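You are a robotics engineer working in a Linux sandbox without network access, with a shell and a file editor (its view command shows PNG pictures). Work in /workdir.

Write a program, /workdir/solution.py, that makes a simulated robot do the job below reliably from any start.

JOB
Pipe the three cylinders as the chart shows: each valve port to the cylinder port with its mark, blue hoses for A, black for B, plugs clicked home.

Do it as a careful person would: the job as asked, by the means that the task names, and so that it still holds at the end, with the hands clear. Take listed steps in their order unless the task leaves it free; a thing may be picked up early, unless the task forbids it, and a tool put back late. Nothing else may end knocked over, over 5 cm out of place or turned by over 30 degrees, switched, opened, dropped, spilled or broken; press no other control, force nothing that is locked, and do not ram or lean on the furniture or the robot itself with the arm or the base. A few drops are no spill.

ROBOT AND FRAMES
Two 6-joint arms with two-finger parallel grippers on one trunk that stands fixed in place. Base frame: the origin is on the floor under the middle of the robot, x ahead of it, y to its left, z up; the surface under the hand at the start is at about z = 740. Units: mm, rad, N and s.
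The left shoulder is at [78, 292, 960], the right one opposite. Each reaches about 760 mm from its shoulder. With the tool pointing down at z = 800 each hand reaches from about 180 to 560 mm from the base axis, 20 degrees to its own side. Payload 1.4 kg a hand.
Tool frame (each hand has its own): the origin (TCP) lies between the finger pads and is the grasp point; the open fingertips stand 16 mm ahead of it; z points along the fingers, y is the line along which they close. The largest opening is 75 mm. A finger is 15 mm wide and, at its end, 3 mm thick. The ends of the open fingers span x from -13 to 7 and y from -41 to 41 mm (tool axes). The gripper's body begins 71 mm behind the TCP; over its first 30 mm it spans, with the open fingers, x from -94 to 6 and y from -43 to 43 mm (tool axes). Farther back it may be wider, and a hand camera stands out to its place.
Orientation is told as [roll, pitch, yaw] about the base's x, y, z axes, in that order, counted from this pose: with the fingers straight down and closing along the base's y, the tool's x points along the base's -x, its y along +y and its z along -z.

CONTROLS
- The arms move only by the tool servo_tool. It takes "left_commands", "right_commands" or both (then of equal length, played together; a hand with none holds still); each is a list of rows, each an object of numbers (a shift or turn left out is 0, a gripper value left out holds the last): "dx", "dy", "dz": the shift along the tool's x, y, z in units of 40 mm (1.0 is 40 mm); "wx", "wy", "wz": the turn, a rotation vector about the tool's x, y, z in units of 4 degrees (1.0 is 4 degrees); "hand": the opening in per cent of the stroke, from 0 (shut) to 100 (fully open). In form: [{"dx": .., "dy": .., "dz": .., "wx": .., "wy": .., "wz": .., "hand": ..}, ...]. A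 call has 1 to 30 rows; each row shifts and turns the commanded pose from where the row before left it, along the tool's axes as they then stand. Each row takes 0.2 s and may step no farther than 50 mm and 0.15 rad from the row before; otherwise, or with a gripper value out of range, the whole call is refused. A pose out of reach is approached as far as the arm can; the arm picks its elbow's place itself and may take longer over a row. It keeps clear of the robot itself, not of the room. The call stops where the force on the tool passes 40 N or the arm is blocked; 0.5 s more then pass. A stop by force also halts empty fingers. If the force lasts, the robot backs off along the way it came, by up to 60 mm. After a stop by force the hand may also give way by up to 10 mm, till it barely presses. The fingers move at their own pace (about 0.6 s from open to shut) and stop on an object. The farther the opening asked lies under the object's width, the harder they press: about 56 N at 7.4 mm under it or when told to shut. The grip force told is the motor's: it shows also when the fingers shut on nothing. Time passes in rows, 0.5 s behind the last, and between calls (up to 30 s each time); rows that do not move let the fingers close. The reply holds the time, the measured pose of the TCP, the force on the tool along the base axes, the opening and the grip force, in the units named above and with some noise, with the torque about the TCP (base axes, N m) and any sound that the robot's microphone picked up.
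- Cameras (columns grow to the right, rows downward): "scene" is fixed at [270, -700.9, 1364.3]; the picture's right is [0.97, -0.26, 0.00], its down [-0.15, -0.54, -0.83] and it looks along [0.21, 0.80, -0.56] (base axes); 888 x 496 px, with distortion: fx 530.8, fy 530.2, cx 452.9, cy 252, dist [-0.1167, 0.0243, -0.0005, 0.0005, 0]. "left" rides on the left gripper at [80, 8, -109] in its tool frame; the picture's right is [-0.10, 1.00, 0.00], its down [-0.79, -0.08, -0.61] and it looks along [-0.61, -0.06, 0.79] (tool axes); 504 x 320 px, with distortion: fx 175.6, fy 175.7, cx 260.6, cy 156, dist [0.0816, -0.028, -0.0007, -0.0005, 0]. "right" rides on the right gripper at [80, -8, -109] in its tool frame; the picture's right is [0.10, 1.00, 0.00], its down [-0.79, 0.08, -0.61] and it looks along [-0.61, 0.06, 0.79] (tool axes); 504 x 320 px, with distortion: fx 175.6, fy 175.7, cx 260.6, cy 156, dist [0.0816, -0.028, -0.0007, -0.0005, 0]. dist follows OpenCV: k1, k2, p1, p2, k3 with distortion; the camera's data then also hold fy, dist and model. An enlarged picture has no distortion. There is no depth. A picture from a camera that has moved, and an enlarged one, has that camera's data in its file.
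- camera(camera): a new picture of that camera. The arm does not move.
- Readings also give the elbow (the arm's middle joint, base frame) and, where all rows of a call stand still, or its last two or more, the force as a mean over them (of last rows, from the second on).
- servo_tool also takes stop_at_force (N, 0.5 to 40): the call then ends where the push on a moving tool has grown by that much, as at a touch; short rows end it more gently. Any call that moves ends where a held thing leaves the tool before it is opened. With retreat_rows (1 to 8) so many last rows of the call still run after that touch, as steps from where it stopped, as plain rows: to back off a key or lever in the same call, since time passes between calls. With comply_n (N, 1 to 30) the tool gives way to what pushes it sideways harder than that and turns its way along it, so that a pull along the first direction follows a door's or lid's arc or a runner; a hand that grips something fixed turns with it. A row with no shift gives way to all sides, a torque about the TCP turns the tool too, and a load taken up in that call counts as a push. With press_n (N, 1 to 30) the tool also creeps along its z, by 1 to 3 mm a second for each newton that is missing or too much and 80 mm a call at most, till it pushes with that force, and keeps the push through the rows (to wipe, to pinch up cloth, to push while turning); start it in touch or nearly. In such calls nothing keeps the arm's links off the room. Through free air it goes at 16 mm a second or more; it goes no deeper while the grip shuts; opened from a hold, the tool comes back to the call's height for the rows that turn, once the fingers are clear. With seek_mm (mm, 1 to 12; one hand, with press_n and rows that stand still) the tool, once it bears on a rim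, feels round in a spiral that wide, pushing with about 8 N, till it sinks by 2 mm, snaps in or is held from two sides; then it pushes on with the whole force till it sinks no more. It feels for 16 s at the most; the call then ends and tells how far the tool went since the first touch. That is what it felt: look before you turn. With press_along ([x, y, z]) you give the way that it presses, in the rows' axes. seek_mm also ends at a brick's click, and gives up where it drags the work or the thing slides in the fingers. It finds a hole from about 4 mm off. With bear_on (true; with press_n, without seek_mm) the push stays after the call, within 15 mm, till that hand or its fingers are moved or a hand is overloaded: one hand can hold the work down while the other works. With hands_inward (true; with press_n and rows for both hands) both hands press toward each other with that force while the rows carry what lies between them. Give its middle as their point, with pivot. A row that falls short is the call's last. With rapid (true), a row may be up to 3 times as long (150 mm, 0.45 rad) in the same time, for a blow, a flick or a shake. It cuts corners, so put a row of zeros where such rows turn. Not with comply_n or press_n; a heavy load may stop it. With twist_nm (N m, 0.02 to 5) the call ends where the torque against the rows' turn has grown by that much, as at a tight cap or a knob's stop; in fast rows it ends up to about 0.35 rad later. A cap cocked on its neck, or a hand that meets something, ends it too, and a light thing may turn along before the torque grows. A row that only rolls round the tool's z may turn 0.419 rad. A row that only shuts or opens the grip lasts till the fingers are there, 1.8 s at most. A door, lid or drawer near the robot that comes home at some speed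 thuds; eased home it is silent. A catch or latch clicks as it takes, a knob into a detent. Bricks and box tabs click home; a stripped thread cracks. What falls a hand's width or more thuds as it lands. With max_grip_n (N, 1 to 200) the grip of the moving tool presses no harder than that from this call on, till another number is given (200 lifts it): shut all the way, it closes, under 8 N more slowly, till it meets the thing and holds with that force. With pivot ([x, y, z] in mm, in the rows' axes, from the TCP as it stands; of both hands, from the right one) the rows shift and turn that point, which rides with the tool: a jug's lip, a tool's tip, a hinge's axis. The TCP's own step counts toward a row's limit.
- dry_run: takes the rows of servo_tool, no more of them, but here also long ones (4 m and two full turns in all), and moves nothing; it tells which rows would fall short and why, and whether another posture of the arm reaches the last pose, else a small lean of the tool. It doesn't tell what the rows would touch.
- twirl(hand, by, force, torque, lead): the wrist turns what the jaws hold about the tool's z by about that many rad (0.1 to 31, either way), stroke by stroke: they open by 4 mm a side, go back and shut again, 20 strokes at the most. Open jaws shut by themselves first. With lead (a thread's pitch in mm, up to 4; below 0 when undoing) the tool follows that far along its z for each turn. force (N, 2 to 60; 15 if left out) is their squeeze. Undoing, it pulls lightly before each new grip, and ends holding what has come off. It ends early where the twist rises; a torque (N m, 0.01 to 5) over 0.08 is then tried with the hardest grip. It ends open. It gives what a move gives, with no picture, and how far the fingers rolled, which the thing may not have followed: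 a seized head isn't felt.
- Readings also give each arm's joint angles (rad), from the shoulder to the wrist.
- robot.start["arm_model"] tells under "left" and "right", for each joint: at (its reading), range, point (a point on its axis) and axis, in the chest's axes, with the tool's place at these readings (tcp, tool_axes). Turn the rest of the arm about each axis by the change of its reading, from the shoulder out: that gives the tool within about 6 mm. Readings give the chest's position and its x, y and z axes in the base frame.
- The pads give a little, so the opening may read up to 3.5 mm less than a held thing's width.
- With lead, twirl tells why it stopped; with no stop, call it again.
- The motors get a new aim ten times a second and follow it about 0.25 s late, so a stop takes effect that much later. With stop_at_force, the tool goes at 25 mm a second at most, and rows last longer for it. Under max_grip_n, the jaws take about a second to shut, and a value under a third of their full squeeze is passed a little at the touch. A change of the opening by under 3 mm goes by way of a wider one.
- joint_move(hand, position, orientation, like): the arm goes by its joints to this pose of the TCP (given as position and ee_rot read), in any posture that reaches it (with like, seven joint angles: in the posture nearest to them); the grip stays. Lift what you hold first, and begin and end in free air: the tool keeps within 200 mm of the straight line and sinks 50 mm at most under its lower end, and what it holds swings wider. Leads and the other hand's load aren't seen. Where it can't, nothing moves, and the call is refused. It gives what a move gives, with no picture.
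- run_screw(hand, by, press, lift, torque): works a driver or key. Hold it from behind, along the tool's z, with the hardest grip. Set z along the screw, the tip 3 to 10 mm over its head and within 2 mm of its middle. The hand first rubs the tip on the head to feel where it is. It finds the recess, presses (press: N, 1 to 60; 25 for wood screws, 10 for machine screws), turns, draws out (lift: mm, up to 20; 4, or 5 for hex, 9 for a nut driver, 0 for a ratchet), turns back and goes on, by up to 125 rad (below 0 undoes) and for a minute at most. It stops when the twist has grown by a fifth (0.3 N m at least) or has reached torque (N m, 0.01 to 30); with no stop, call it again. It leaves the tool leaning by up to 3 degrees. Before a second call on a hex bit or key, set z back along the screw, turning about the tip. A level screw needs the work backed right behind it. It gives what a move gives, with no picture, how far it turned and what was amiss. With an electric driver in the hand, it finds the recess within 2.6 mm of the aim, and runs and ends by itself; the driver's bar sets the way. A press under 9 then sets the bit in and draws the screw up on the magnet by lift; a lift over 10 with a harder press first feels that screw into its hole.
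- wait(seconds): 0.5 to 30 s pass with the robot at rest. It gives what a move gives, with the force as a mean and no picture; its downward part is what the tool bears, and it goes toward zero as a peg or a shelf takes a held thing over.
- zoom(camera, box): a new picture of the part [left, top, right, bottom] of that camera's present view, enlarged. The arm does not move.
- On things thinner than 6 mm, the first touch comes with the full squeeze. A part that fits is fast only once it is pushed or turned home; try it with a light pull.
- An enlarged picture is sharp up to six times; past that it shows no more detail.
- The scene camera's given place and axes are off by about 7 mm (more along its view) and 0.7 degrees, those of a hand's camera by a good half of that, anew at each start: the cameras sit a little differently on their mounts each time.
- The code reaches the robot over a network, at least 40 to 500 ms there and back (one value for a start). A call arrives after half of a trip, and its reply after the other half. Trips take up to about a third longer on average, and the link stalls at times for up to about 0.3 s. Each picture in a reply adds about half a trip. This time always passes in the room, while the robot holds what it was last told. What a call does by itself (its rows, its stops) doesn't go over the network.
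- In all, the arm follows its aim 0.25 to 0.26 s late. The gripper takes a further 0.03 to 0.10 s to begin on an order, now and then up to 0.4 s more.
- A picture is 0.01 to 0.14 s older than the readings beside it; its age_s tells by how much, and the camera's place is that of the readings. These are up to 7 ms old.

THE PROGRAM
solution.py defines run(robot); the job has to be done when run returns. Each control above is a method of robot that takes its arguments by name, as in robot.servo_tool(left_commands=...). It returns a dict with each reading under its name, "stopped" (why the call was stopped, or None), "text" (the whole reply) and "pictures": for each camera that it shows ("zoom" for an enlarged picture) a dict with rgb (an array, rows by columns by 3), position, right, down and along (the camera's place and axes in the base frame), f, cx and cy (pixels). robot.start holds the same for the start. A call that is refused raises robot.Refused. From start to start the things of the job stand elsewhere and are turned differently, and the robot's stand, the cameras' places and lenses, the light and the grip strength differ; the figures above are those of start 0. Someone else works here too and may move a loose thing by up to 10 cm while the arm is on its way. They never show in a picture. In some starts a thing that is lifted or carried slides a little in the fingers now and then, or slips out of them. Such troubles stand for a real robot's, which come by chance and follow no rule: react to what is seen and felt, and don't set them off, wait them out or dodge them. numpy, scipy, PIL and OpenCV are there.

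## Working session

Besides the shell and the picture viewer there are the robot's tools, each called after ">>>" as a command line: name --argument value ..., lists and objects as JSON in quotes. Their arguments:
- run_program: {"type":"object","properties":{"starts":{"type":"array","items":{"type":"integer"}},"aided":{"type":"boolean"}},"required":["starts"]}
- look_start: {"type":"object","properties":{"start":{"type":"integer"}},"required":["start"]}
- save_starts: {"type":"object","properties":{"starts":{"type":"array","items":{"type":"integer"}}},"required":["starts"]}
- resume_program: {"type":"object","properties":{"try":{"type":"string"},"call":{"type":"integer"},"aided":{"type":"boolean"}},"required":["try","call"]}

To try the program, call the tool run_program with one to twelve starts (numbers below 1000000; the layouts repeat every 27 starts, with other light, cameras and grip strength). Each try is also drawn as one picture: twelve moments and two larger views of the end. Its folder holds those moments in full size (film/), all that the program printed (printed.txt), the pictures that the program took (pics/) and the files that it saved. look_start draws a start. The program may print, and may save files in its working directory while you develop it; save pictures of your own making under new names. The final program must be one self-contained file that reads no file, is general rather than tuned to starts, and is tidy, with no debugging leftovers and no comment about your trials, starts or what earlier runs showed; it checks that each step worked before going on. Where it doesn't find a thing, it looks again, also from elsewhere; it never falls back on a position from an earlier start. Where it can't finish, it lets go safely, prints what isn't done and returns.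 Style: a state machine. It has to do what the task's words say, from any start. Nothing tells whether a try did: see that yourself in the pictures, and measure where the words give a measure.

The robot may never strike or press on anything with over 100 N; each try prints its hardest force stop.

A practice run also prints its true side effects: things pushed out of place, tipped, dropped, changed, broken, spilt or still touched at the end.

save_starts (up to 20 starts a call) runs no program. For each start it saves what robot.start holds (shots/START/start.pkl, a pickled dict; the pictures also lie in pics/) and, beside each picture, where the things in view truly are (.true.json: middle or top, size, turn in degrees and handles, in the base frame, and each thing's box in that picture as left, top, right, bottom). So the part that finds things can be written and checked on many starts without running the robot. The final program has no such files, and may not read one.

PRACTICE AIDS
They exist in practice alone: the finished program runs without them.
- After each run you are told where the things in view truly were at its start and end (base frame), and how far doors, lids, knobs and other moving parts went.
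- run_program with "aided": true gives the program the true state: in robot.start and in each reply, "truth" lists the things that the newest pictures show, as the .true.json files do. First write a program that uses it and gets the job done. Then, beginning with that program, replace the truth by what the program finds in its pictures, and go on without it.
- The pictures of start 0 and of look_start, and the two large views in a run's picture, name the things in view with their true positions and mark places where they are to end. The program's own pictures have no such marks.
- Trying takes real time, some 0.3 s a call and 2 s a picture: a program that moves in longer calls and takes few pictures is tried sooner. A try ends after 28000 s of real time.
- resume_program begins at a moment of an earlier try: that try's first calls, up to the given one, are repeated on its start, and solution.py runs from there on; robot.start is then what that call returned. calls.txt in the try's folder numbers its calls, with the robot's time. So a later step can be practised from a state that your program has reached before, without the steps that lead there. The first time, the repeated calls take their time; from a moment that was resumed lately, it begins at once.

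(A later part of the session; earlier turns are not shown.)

View /workdir/v/a.png

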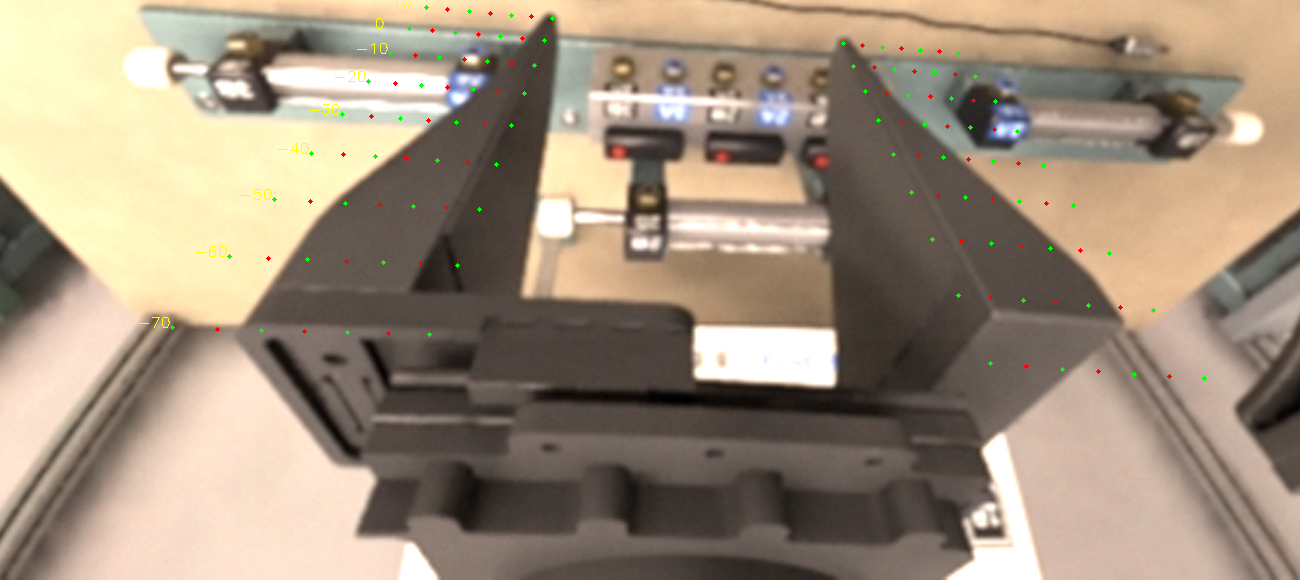

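```bash
cd /workdir; ls; ls dev dev/src runs | head -100; wc -l dev/src/*.py dev/*.py
```

```text
dev
pics
runs
shots
solution.py
start0
v
dev:
ba.py
ba2.py
ba3.py
base0.py
base1.py
build.py
fake.py
hooks.py
kin.py
lib.py
lv.py
mont.py
pre_ins.py
r1.py
src
t1.py
t10.py
t11.py
t12.py
t13.py
t14.py
t15.py
t2.py
t3.py
t4.py
t5.py
t6.py
t7.py
t8.py
t9.py

dev/src:
a_geom.py
b_arm.py
c_see.py
d_rig.py
e_table.py

runs:
002_start1
004_start0
005_start0
006_start0
007_start0
008_start0
009_start0
010_start0
011_start0
012_start0
013_start0
014_start0
015_start4
016_start1
016_start13
016_start2
016_start22
    80 dev/src/a_geom.py
   212 dev/src/b_arm.py
   171 dev/src/c_see.py
   128 dev/src/d_rig.py
   121 dev/src/e_table.py
    88 dev/ba.py
   126 dev/ba2.py
    35 dev/ba3.py
    32 dev/base0.py
   106 dev/base1.py
     6 dev/build.py
    33 dev/fake.py
    41 dev/hooks.py
    54 dev/kin.py
   712 dev/lib.py
     9 dev/lv.py
    13 dev/mont.py
   109 dev/pre_ins.py
    26 dev/r1.py
    19 dev/t1.py
    22 dev/t10.py
     7 dev/t11.py
    16 dev/t12.py
    31 dev/t13.py
    31 dev/t14.py
    11 dev/t15.py
    58 dev/t2.py
    11 dev/t3.py
    17 dev/t4.py
    27 dev/t5.py
    13 dev/t6.py
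    12 dev/t7.py
    13 dev/t8.py
    14 dev/t9.py
  2404 total
```

```bash
cd /workdir/dev; cat src/a_geom.py src/b_arm.py
```

```text
"""Pipes three cylinders to a valve block with six push-in hoses.

Places are given in the rig's frame: its origin lies on the table under the middle of the
valve block's face, x runs into the ports, y to the left and z up. Lengths are in mm.
"""
from dataclasses import dataclass, field

import cv2
import numpy as np
from scipy.ndimage import map_coordinates
from scipy.spatial.transform import Rotation

X, Y, Z = np.eye(3)
TOOL_DOWN = np.diag([-1.0, 1.0, -1.0])


# ---------------------------------------------------------------- geometry

def rotation(vector):
    return cv2.Rodrigues(np.asarray(vector, float))[0]


def rotation_vector(matrix):
    return cv2.Rodrigues(np.ascontiguousarray(matrix))[0].ravel()


def frame(place=(0, 0, 0), axes=np.eye(3)):
    pose = np.eye(4)
    pose[:3, :3], pose[:3, 3] = axes, place
    return pose


def level_frame(place, heading):
    return frame(place, rotation(Z * heading))


def inverse(pose):
    return frame(-pose[:3, 3] @ pose[:3, :3], pose[:3, :3].T)


def carried(pose, points):
    return np.asarray(points, float) @ pose[:3, :3].T + pose[:3, 3]


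def shifted(pose, shift):
    return frame(pose[:3, 3] + shift, pose[:3, :3])


def twist_frame(twist, centre):
    """The motion that turns by twist[3:] about centre and shifts by twist[:3]."""
    turn = rotation(twist[3:])
    return frame(centre - turn @ centre + twist[:3], turn)


def twist_between(start, end):
    return np.r_[end[:3, 3] - start[:3, 3], rotation_vector(end[:3, :3] @ start[:3, :3].T)]


def spread(shift, degrees):
    """The covariance of a twist with these standard deviations."""
    return np.diag(np.r_[np.ones(3) * shift, np.ones(3) * np.radians(degrees)] ** 2)


def unit(vectors):
    return vectors / (np.linalg.norm(vectors, axis=-1, keepdims=True) + 1e-12)


def wrapped(angle):
    return (angle + np.pi) % (2 * np.pi) - np.pi


def tool_axes(heading, tilt):
    """Fingers down, then tilted forward, then turned to the heading."""
    return rotation(Z * heading) @ rotation(-Y * tilt) @ TOOL_DOWN


class Trouble(Exception):
    """A step that cannot be carried out as things stand."""


# ---------------------------------------------------------------- arms

JOINTS = [0, 1, 3, 4, 5, 6]
STIFFNESS = np.array([80.0, 80.0, 80.0, 10.0, 10.0, 10.0])
FRICTION_LAG = np.radians([0.4, 1.1, 1.0, 1.0, 0.6, 0.8])
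READY_POSTURE = np.array([0.0, 0.6, 1.6, 0.5, np.pi / 2, 0.0])
JOINT_MARGIN = np.array([0.1, 0.1, 0.25, 0.1, 0.15, 0.07])
STROKE = 75.0


class Chain:
    """An arm's kinematics in the base frame, as its readings tell them."""

    def __init__(self, model, chest):
        self.zero = np.array(model['at'])[JOINTS]
        self.low, self.high = np.array(model['range'])[JOINTS].T
        self.points = np.array(model['point'])[JOINTS] + chest
        self.axes = unit(np.array(model['axis'])[JOINTS])
        axes = Rotation.from_matrix(np.array(model['tool_axes']).T).as_matrix()
        self.tool = frame(np.array(model['tcp']) + chest, axes)
        self.ready = self.forward(READY_POSTURE)

    def forward(self, joints):
        """The tool's pose, with each joint's axis and a point on it."""
        turn, shift, axes, points = np.eye(3), np.zeros(3), [], []
        for axis, point, angle in zip(self.axes, self.points, joints - self.zero):
            axes.append(turn @ axis)
            points.append(turn @ point + shift)
            turn = turn @ rotation(axis * angle)
            shift = points[-1] - turn @ point
        return frame(shift, turn) @ self.tool, np.array(axes), np.array(points)

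    def jacobian(self, joints, point=None):
        pose, axes, points = self.forward(joints)
        point = pose[:3, 3] if point is None else point
        return pose, np.vstack([np.cross(axes, point - points).T, axes.T])

    def weight_torques(self, joints):
        """Roughly the torque (N m) that the arm's weight puts on each joint."""
        pose, axes, points = self.forward(joints)
        centres = np.array([(points[1] + points[2]) / 2, (points[2] + points[3]) / 2,
                            (points[3] + points[4]) / 2, points[4], carried(pose, [-44, 0, -100])])
        borne = np.triu(np.ones((6, 6)))[:, 1:] * [1.2, 1.0, 0.45, 0.4, 0.7]
        levers = borne @ centres - borne.sum(1)[:, None] * points
        return (np.cross(levers, -Z) * axes).sum(1) * 9.81e-3

    def seed(self, goal):
        """Joint angles that face the goal, as a start for the inverse kinematics."""
        pose, axes, points = self.ready
        wrist, ready_wrist = (carried(p, [0, 0, -170]) - points[0] for p in (goal, pose))
        swing = np.arctan2(wrist[1], wrist[0]) - np.arctan2(ready_wrist[1], ready_wrist[0])
        roll = np.arctan2(goal[1, 1], goal[0, 1]) - np.arctan2(pose[1, 1], pose[0, 1]) - swing
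        joints = READY_POSTURE.copy()
        joints[0] += wrapped(swing) * np.sign(axes[0, 2])
        joints[5] += wrapped(roll) * np.sign(axes[5, 2])
        return joints

    def backward(self, goal, joints):
        """The joint angles near the given ones that reach the goal, or None."""
        scale = np.array([1, 1, 1, 200, 200, 200.0])
        for _ in range(30):
            pose, jacobian = self.jacobian(joints)
            error, jacobian = twist_between(pose, goal) * scale, jacobian * scale[:, None]
            if np.linalg.norm(error) < 0.02:
                return joints
            step = np.linalg.solve(jacobian.T @ jacobian + 25 * np.eye(6), jacobian.T @ error)
            joints = joints + step * min(1.0, 0.4 / np.abs(step).max())
        return None

    def allows(self, joints, margin=JOINT_MARGIN):
        return joints is not None and np.all((joints > self.low + margin) & (joints < self.high - margin))


class Arm:
    """One arm: where it truly is, by the calibration, and moves that allow for its soft joints."""

    def __init__(self, robot, side, calibration):
        self.robot, self.side, self.calibration = robot, side, calibration
        self.sign = 1 if side == 'left' else -1
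        self.chain = Chain(robot.start['arm_model'][side], np.array(robot.start['chest position']))
        self.read(robot.start)
        self.aim, self.aim_known = self.reading, False
        self.lag, self.droop = FRICTION_LAG.copy(), np.zeros(6)
        self.mount = inverse(self.reading) @ camera_pose(robot.start['pictures'][side])

    def read(self, reply):
        axes = Rotation.from_euler('xyz', reply[self.side + '_ee_rot']).as_matrix() @ TOOL_DOWN
        self.reading = frame(reply[self.side + '_position'], axes)
        self.angles = reply[self.side + '_joint angles']
        self.joints = self.joints_at(self.reading)
        self.opening = reply[self.side + '_finger_gap']

    def joints_at(self, reading):
        told = np.array(self.angles)[JOINTS]
        joints = self.chain.backward(reading, told)
        return told if joints is None else joints

    def true_joints(self, joints):
        offsets, sag, _ = self.calibration.of(self)
        return joints + offsets + sag * self.chain.weight_torques(joints)

    def pose(self, joints=None):
        """The tool's true pose in the rig's frame."""
        joints = self.joints if joints is None else joints
        return inverse(self.calibration.rig()) @ self.chain.forward(self.true_joints(joints))[0]

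    def true_mount(self):
        twist = self.calibration.of(self)[2]
        return twist_frame(twist, self.mount[:3, 3]) @ self.mount

    def solve(self, pose, near=None, margin=JOINT_MARGIN):
        """The joint readings at which the tool truly has this pose, or None if out of reach."""
        goal = self.calibration.rig() @ pose
        true = self.chain.backward(goal, self.chain.seed(goal) if near is None else near)
        if true is None:
            return None
        joints = 2 * true - self.true_joints(true)
        joints = joints + true - self.true_joints(joints)
        return joints if self.chain.allows(joints, margin) else None

    def play(self, aims, opening=None):
        """Sends the motors through these joint angles. False if the robot stopped on the way."""
        rows = []
        for joints in aims:
            pose = self.chain.forward(np.clip(joints, self.chain.low + 0.01, self.chain.high - 0.01))[0]
            shift = pose[:3, 3] - self.aim[:3, 3]
            turn = rotation_vector(self.aim[:3, :3].T @ pose[:3, :3])
            count = int(max(np.linalg.norm(shift) / 48, np.linalg.norm(turn) / 0.145)) + 1
            for k in range(count):
                axes = self.aim[:3, :3] @ rotation(turn * k / count)
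                values = np.r_[shift @ axes / 40, np.degrees(turn) / 4] / count
                rows.append(dict(zip(('dx', 'dy', 'dz', 'wx', 'wy', 'wz'), values.tolist())))
            self.aim = pose
        if opening is not None:
            rows[0]['hand'] = 100 * opening / STROKE
        for first in range(0, len(rows), 30):
            reply = self.robot.servo_tool(**{self.side + '_commands': rows[first:first + 30]})
            self.read(reply)
            if reply['stopped'] or 'out of reach' in reply['text']:
                self.aim, self.aim_known = self.reading, False
                return False
        return True

    def take_up_aim(self):
        """In free air: makes the commanded pose a known one again, as after a stop."""
        if not self.aim_known:
            aim = self.reading
            turn = Rotation.from_matrix(aim[:3, :3] @ TOOL_DOWN).as_euler('xyz')
            self.read(self.robot.joint_move(hand=self.side, position=aim[:3, 3].tolist(),
                                            orientation=turn.tolist(), like=list(self.angles)))
            self.aim, self.aim_known = aim, True

    def path(self, poses, step):
        """Joint angles along straight legs through the poses, slowing down at the end."""
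        path = [self.joints]
        for goal in poses:
            first, last = path[-1], self.solve(goal, margin=0.03)
            if last is None:
                raise Trouble(f'a place is out of the {self.side} arm\'s reach')
            start = self.pose(first)
            twist = twist_between(start, goal)
            count = int(max(np.linalg.norm(twist[:3]) / step, np.linalg.norm(twist[3:]) / 0.12,
                            np.abs(last - first).max() / 0.14)) + 1
            shares = np.arange(1, count + 1) / count
            if goal is poses[-1] and np.linalg.norm(twist[:3]) / count > 10:
                shares = np.r_[shares[:-1], 1 - 0.45 / count, 1 - 0.15 / count, 1]
            leg = [first]
            for share in shares[:-1]:
                between = twist_frame(twist * share, start[:3, 3]) @ start
                leg.append(self.solve(between, leg[-1], margin=0.03))
                if leg[-1] is None:
                    break
            if leg[-1] is None or np.abs(leg[-1] - last).max() > 0.4:
                leg = [first] + [first + (last - first) * share for share in shares[:-1]]
            path += leg[1:] + [last]

    def move(self, *poses, step=35.0, opening=None, learn=True):
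        """Goes through the poses, each joint led by as much as friction holds it back."""
        path = self.path(poses, step)
        earlier = path[np.maximum(np.arange(1, len(path)) - 2, 0)]
        steps = np.diff(path, axis=0)
        ways = np.clip((steps + 0.3 * (path[1:] - earlier)) / np.radians(0.1), -1, 1)
        aims = path[1:] + self.droop + self.lag * ways
        start = path[0] + self.droop + 0.8 * self.lag * ways[0]
        if not self.play([start, *aims, aims[-1]], opening):
            return False
        if learn and self.aim_known:
            way = ways[-1] * (np.abs(ways[-1]) == 1)
            miss = np.clip(path[-1] - self.joints, -0.01, 0.01) * np.abs(way)
            self.droop = np.clip(self.droop + 0.35 * miss, -FRICTION_LAG, FRICTION_LAG)
            self.lag = np.clip(self.lag + 0.35 * miss * way, 0.4 * FRICTION_LAG, 1.6 * FRICTION_LAG)
        return True

    def push(self, pose, direction, forces):
        """Holds the pose while it pushes along the direction with each of the forces (N) in turn."""
        joints = self.solve(pose, self.joints, margin=0.0)
        if joints is None:
            raise Trouble(f'the {self.side} arm is at a joint limit')
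        jacobian = self.chain.jacobian(joints)[1]
        torques = jacobian[:3].T @ (self.calibration.rig()[:3, :3] @ direction) / 1000
        ways = np.clip(np.linalg.solve(jacobian, np.r_[direction, 0, 0, 0]) / 5e-4, -1, 1)
        return self.play([joints + self.droop + self.lag * ways * np.sign(force) + torques * force / STIFFNESS
                          for force in forces])

    def grip(self, opening):
        """Eases the joints where they are and sets the fingers."""
        rest = self.joints + self.droop
        self.play([rest])
        self.play([rest] * 3, opening)
```

```bash
cd /workdir/dev; cat src/c_see.py src/d_rig.py
```

```text
# ---------------------------------------------------------------- pictures and edge models

NOT_BLUE, LIGHT, NOT_RED = range(3)


def camera_pose(picture):
    axes = np.array([picture['right'], picture['down'], picture['along']]).T
    return frame(picture['position'], Rotation.from_matrix(axes).as_matrix())


class Picture:
    """A picture from a hand's camera, whole or an enlarged part of it."""

    def __init__(self, arm, box=None):
        if box is None:
            data = arm.robot.camera(camera=arm.side)['pictures'][arm.side]
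        else:
            data = arm.robot.zoom(camera=arm.side, box=[int(v) for v in box])['pictures']['zoom']
        self.rgb = np.asarray(data['rgb'], np.float32)
        self.focal = np.array([data['f'], data.get('fy', data['f'])])
        self.middle = np.array([data['cx'], data['cy']]) - 0.5
        self.dist = data.get('dist', np.zeros(5))
        self.joints = arm.joints_at(camera_pose(data) @ inverse(arm.mount))
        red, green, blue = cv2.split(cv2.GaussianBlur(self.rgb, (0, 0), 0.6))
        self.channels = np.dstack([250 * (red - blue) / (red + blue + 80), 0.7 * red + 0.3 * green, green - red])
        self.hidden = np.zeros(self.rgb.shape[:2], np.uint8)
        for part in gripper_outline(arm.opening):
            self.hide(carried(inverse(arm.true_mount()), part))

    def pixels(self, points):
        """Where points, given in the camera's frame, show."""
        depth = np.maximum(points[..., 2], 1.0)
        x, y = points[..., 0] / depth, points[..., 1] / depth
        k1, k2, p1, p2 = self.dist[:4]
        square = np.minimum(x * x + y * y, 3.2)
        gain = 1 + k1 * square + k2 * square * square
        bent = [x * gain + 2 * p1 * x * y + p2 * (square + 2 * x * x),
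                y * gain + 2 * p2 * x * y + p1 * (square + 2 * y * y)]
        return np.stack(bent, -1) * self.focal + self.middle

    def hide(self, corners):
        outline = np.clip(self.pixels(corners), -5000, 5000).astype(np.int32)
        cv2.fillConvexPoly(self.hidden, cv2.convexHull(outline), 1)

    def shows(self, pixels, border=3):
        height, width = self.hidden.shape
        inside = np.all((pixels >= border) & (pixels <= [width - 1 - border, height - 1 - border]), -1)
        column, row = np.moveaxis(np.clip(pixels, 0, [width - 1, height - 1]).astype(int), -1, 0)
        return inside & (self.hidden[row, column] == 0)


def gripper_outline(opening):
    """Convex parts, in the tool's frame, that cover what the camera sees of the gripper."""
    finger = np.array([(9, -1, 19), (9, 5, 19), (-4, -1, 19), (-20, -1, -3), (9, -1, -60), (9, 32, -60),
                       (9, 32, -71), (-60, -1, -36), (-60, 20, -50)], float) + Y * opening / 2
    body = [(x, y, z) for x in (9, -94) for y in (-50, 50) for z in (-52, -110)]
    return finger, finger * [1, -1, 1], np.array(body, float)


class Edges:
    """Points on a thing's edges. Each has a tangent, a normal that points to the side where its
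    channel is higher, the way its face looks, a weight and how far (mm) it may be searched for."""

    def __init__(self):
        self.rows = np.zeros((0, 15))

    def add(self, point, tangent, normal, facing, channel, weight, reach):
        self.rows = np.vstack([self.rows, np.r_[point, unit(tangent), unit(normal), facing, channel, weight, reach]])

    def line(self, start, end, normal, facing, channel, count, weight=1.0, reach=9.0):
        for share in (np.arange(count) + 0.5) / count:
            self.add(start + (end - start) * share, end - start, normal, facing, channel, weight, reach)

    def rectangle(self, centre, across, up, facing, channel):
        for out, along, count in ((across, up, 3), (-across, up, 3), (up, across, 4), (-up, across, 4)):
            self.line(centre + out - 0.85 * along, centre + out + 0.85 * along, out, facing, channel, count)

    def circle(self, centre, across, up, radius, channel, count, sense=1, weight=1.0, reach=9.0):
        for angle in np.arange(count) * 2 * np.pi / count:
            out = across * np.cos(angle) + up * np.sin(angle)
            facing = np.cross(across, up)
            self.add(centre + radius * out, np.cross(facing, out), sense * out, facing, channel, weight, reach)

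    def in_view(self, picture, seen):
        """The rows that show if the thing has the pose `seen` in the camera's frame, with their
        pixels, their normals in the picture and the pixels that a millimetre spans there."""
        points, tangents, normals, facings = np.split(self.rows[:, :12], 4, axis=1)
        local = carried(seen, points)
        pixels = picture.pixels(local)
        along = picture.pixels(carried(seen, points + 0.1 * tangents)) - pixels
        across = unit(along[:, ::-1] * [1, -1])
        width = 10 * ((picture.pixels(carried(seen, points + 0.1 * normals)) - pixels) * across).sum(1)
        scale = picture.focal[0] / np.linalg.norm(local, axis=1)
        good = picture.shows(pixels) & (((facings @ seen[:3, :3].T) * local).sum(1) <= 0)
        good &= (np.abs(width) > 0.2 * scale) & (np.abs(width) * self.rows[:, 14] > 3) & (local[:, 2] > 20)
        return self.rows[good], pixels[good], (across * np.sign(width)[:, None])[good], scale[good]

    def match(self, picture, seen, radius):
        """Searches across each edge for it: the rows in view, their normals, the pixels found,
        whether one was found, and the pixels that a millimetre spans."""
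        rows, pixels, normals, scale = self.in_view(picture, seen)
        shares = np.linspace(-1, 1, 25)
        span = np.maximum(np.minimum(radius, rows[:, 14]) * scale, 2.0)
        probes = pixels[:, None] + normals[:, None] * (shares * span[:, None])[..., None]
        half = (normals * np.clip(0.22 * scale, 0.7, 1.6)[:, None])[:, None]
        channel = np.broadcast_to(rows[:, 12:13], probes.shape[:2])
        outer, inner = (map_coordinates(picture.channels, [p[..., 1], p[..., 0], channel], order=1, mode='nearest')
                        for p in (probes + half, probes - half))
        rise = outer - inner
        best = (rise * (1 - 0.4 * shares ** 2)).argmax(1)
        peak = rise[np.arange(len(best)), best]
        near = np.abs(shares - shares[best][:, None]) * span[:, None] < np.maximum(2.5, 0.6 * scale)[:, None]
        mass = np.maximum(rise - 0.6 * peak[:, None], 0) * near
        offset = (mass * shares).sum(1) / (mass.sum(1) + 1e-9) * span
        return rows, normals, pixels + normals * offset[:, None], (best > 0) & (best < 24) & (peak > 5), scale

    def fit(self, pictures, seen, centre, covariance, radii):
        """Pulls the pose onto the pictures' edges, held back by its covariance (of a twist about
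        centre, in the thing's frame). Returns the pose, the information that the edges gave,
        the number of edge points in view and the share of them that agree."""
        total, firmness = np.zeros(6), np.linalg.inv(covariance)
        for radius in radii:
            matches = [(picture, *self.match(picture, seen, radius)) for picture in pictures]
            for _ in range(3):
                information, pull, agreeing = np.zeros((6, 6)), np.zeros(6), 0
                for picture, rows, normals, found, good, scale in matches:
                    points, noise = rows[:, :3], np.hypot(0.6, 0.3 * scale)
                    across = [(picture.pixels(carried(seen, points + 0.1 * d)) * normals).sum(1)
                              for d in (np.zeros(3), X, Y, Z)]
                    miss = (found * normals).sum(1) - across[0]
                    slope = 10 * (np.array(across[1:]) - across[0]).T
                    slope = np.c_[slope, np.cross(points - centre, slope)]
                    lenience = np.maximum(noise, radius * scale / 3)
                    weight = good * (rows[:, 13] / noise) ** 2 / (1 + (miss / lenience) ** 2)
                    information += slope.T @ (slope * weight[:, None])
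                    pull += slope.T @ (weight * miss)
                    agreeing += (good & (np.abs(miss) < 1.3 * noise)).sum()
                step = np.linalg.solve(information + firmness, pull - firmness @ total)
                seen, total = seen @ twist_frame(step, centre), total + step
        count = sum(len(match[1]) for match in matches)
        return seen, information, count, agreeing / max(count, 1)

    def scores(self, picture, seen, centre, twists, blur):
        """How well the blurred picture agrees with the edges, for each twist of the pose."""
        rows, _, normals, scale = self.in_view(picture, seen)
        wide = rows[:, 14] >= min(blur, 9)
        rows, normals, scale = rows[wide], normals[wide], scale[wide]
        if not len(rows):
            return np.zeros(len(twists))
        channels = cv2.GaussianBlur(picture.channels, (0, 0), 0.6 * blur * np.median(scale))
        turns = Rotation.from_rotvec(twists[:, 3:]).as_matrix()
        points = (rows[:, :3] - centre) @ turns.transpose(0, 2, 1) + centre + twists[:, None, :3]
        pixels = picture.pixels(carried(seen, points))
        half = normals * np.maximum(blur * scale, 1.2)[:, None]
        limit = np.array(picture.hidden.shape[::-1]) - 1
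        outer, inner = (np.clip(pixels + s * half + 0.5, 0, limit).astype(int) for s in (1, -1))
        channel = rows[:, 12].astype(int)
        rise = channels[outer[..., 1], outer[..., 0], channel] - channels[inner[..., 1], inner[..., 0], channel]
        return (np.clip(rise, -10, 25) * picture.shows(pixels, 0)) @ rows[:, 13]

    def search(self, picture, seen, centre, covariance, blurs, random):
        """Closes in on the best pose by drawing ever narrower samples of twists."""
        mean = np.zeros(6)
        for blur in blurs:
            twists = random.multivariate_normal(np.zeros(6), covariance, 300)
            scores = self.scores(picture, seen @ twist_frame(mean, centre), centre, twists, blur)
            best = twists[np.argsort(-scores)[:24]]
            mean, covariance = mean + best[:8].mean(0), 1.5 * np.cov(best.T)
        return seen @ twist_frame(mean, centre)


# ---------------------------------------------------------------- the rig and the calibration

DIMS = dict(ring_x=-12.0, bore=3.7, white=5.0, ring=8.0, label_z=17.1, label_w=24.2, label_h=13.6, top_z=25.0,
            top_x=13.6, top_w=25.0, top_h=19.0, pitch=38.0, cyl_a=200.0, cyl_b=344.0, cyl_x=0.0, up_x=50.0,
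            up_y=72.0, up_z=78.0, cap_w=14.0, cap_d=34.4, plate_x=0.0, plate_back=102.0, plate_y=438.0,
            plate_z=11.4, plate_low=2.0, button_x=38.3, button_y=-18.2, button_z=94.0, button_r=4.5)


def port_faces(d):
    faces = {('valve', mark): np.array([0, (2.5 - k) * d['pitch'], 50.0])
             for k, mark in enumerate(('1A', '1B', '2A', '2B', '3A', '3B'))}
    for mark, place in (('1A', (d['cyl_x'], d['cyl_a'], 50)), ('1B', (d['cyl_x'], d['cyl_b'], 50)),
                        ('2A', (d['up_x'], d['up_y'], 50 + d['up_z'])), ('2B', (d['up_x'], -d['up_y'], 50 + d['up_z'])),
                        ('3A', (d['cyl_x'], -d['cyl_a'], 50)), ('3B', (d['cyl_x'], -d['cyl_b'], 50))):
        faces['cylinder', mark] = np.array(place, float)
    return faces


PORTS = {port: face + X * DIMS['ring_x'] for port, face in port_faces(DIMS).items()}


def rig_edges(plugged=(), d=DIMS):
    edges = Edges()
    for port, face in port_faces(d).items():
        blue, valve = port[1].endswith('A'), port[0] == 'valve'
        if blue or valve:
            channel = NOT_BLUE if blue else LIGHT
            edges.rectangle(face + Z * d['label_z'], Y * d['label_w'] / 2, Z * d['label_h'] / 2, -X, channel)
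            edges.rectangle(face + Z * d['top_z'] + X * d['top_x'], Y * d['top_w'] / 2, X * d['top_h'] / 2, Z, channel)
        if port not in plugged:
            mouth = face + X * d['ring_x']
            edges.circle(mouth, Z, Y, d['bore'], LIGHT, 12, reach=2.0)
            edges.circle(mouth, Z, Y, d['white'], LIGHT, 12, sense=-1, reach=2.0)
            if blue:
                edges.circle(mouth, Z, Y, d['ring'], NOT_BLUE, 12)
        if not valve:
            top = face + Z * d['top_z']
            for side in (Y, -Y):
                corner = top + side * d['cap_w'] - 3 * Z
                edges.line(corner, corner - 32 * Z, side, -side, LIGHT, 5, 0.5)
                edges.line(corner + X * d['cap_d'], corner + X * d['cap_d'] - 32 * Z, side, side, LIGHT, 5, 0.3)
            edges.line(top + X * d['cap_d'] - 10 * Y, top + X * d['cap_d'] + 10 * Y, X, Z, LIGHT, 4, 0.5)
    front, back = np.array([d['plate_x'], 0, d['plate_low']]), np.array([d['plate_back'], 0, d['plate_z']])
    edges.line(front - Y * (d['plate_y'] - 5), front + Y * (d['plate_y'] - 5), -Z, -X, NOT_BLUE, 70, 0.6)
    for side in (Y, -Y):
        end = back + side * d['plate_y']
        edges.line(back + 125 * side, end - 5 * side, X, Z, NOT_BLUE, 20, 0.5)
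        edges.line(end - 4 * X, end - X * (d['plate_back'] - 4), side, Z, NOT_BLUE, 8, 0.7)
    for k in (-2, 0, 2):
        edges.circle(np.array([d['button_x'], d['button_y'] + k * d['pitch'], d['button_z']]), X, Y, d['button_r'], NOT_RED, 8)
    return edges


class Calibration:
    """The rig's place, and each arm's joint offsets, sag and camera mount, from views of the rig."""

    VIEW_NOISE = spread(0.7, 0.2)

    def __init__(self):
        arm = np.r_[[0.03] * 6, [0.003] * 3, [0.012] * 3, [2.5] * 3, [0.006] * 3]
        self.deviation = np.r_[30, 70, 3, 0.055, arm, arm]
        self.expected = np.r_[490, -20, 740, np.zeros(37)]
        self.values, self.covariance = self.expected.copy(), np.diag(self.deviation ** 2)
        self.views = []

    def rig(self):
        return level_frame(self.values[:3], self.values[3])

    @staticmethod
    def part(arm):
        return slice(4, 22) if arm.side == 'left' else slice(22, 40)

    def of(self, arm):
        return self.values[self.part(arm)].reshape(3, 6)

    def predict(self, arm, joints):
        """The camera's pose in the rig's frame, and its twist for each of the values."""
        tool, to_rig = arm.pose(joints), self.rig()[:3, :3].T
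        camera = tool @ arm.true_mount()
        by_joint = np.kron(np.eye(2), to_rig) @ arm.chain.jacobian(
            arm.true_joints(joints), carried(self.rig(), camera[:3, 3]))[1]
        slope = np.zeros((6, 40))
        slope[:3, :3], slope[:, 3] = -to_rig, -np.r_[np.cross(Z, camera[:3, 3]), Z]
        slope[:, self.part(arm)] = np.c_[by_joint, by_joint * arm.chain.weight_torques(joints),
                                         np.kron(np.eye(2), tool[:3, :3])]
        return camera, slope

    def doubt(self, slope):
        return slope @ self.covariance @ slope.T + self.VIEW_NOISE

    def add(self, arm, joints, camera, information):
        information = np.linalg.solve(np.eye(6) + information @ self.VIEW_NOISE, information)
        self.views.append((arm, joints, camera, information))
        for _ in range(3 if len(self.views) < 12 else 1):
            normal = np.diag(self.deviation ** -2.0)
            pull = normal @ (self.expected - self.values)
            for arm, joints, camera, information in self.views:
                predicted, slope = self.predict(arm, joints)
                miss = twist_between(predicted, camera)
                weight = information / max(1.0, miss @ information @ miss / 20)
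                normal, pull = normal + slope.T @ weight @ slope, pull + slope.T @ weight @ miss
            self.covariance = np.linalg.inv(normal)
            self.values = self.values + self.covariance @ pull


def locate(arm, pictures, edges, random):
    """The camera's pose in the rig's frame, from the rig's edges in pictures taken at one pose.
    A good view goes into the calibration; if the rig is not made out, the result is None."""
    calibration, first = arm.calibration, pictures[0]
    camera, slope = calibration.predict(arm, first.joints)
    doubt, centre, seen = calibration.doubt(slope), camera[:3, 3], inverse(camera)
    blur = np.sqrt(np.trace(doubt[:3, :3]) + np.trace(doubt[3:, 3:]) * np.linalg.norm(centre[::2]) ** 2)
    starts, radii = [seen], (5, 3, 2, 1.2)
    if blur > 12:
        twists = random.multivariate_normal(np.zeros(6), 1.5 * doubt, 6000)
        scores = np.concatenate([edges.scores(first, seen, centre, part, 10) for part in np.split(twists, 6)])
        starts = [edges.search(first, seen @ twist_frame(twist, centre), centre, spread(6, 1.3),
                               (9, 7, 6, 5, 4, 3, 2.5, 2), random) for twist in twists[np.argsort(-scores)[:8]]]
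    elif blur > 4:
        starts.append(edges.search(first, seen, centre, 2 * doubt, (6, 5, 4, 3, 2.5, 2), random))
    fits = [edges.fit(pictures, start, inverse(start)[:3, 3], 2 * doubt, radii) for start in starts]
    seen, information, count, share = max(fits, key=lambda fit: fit[2] * fit[3])
    if count < 60 or share < 0.45:
        return None
    calibration.add(arm, first.joints, inverse(seen), information)
    return inverse(seen)
```

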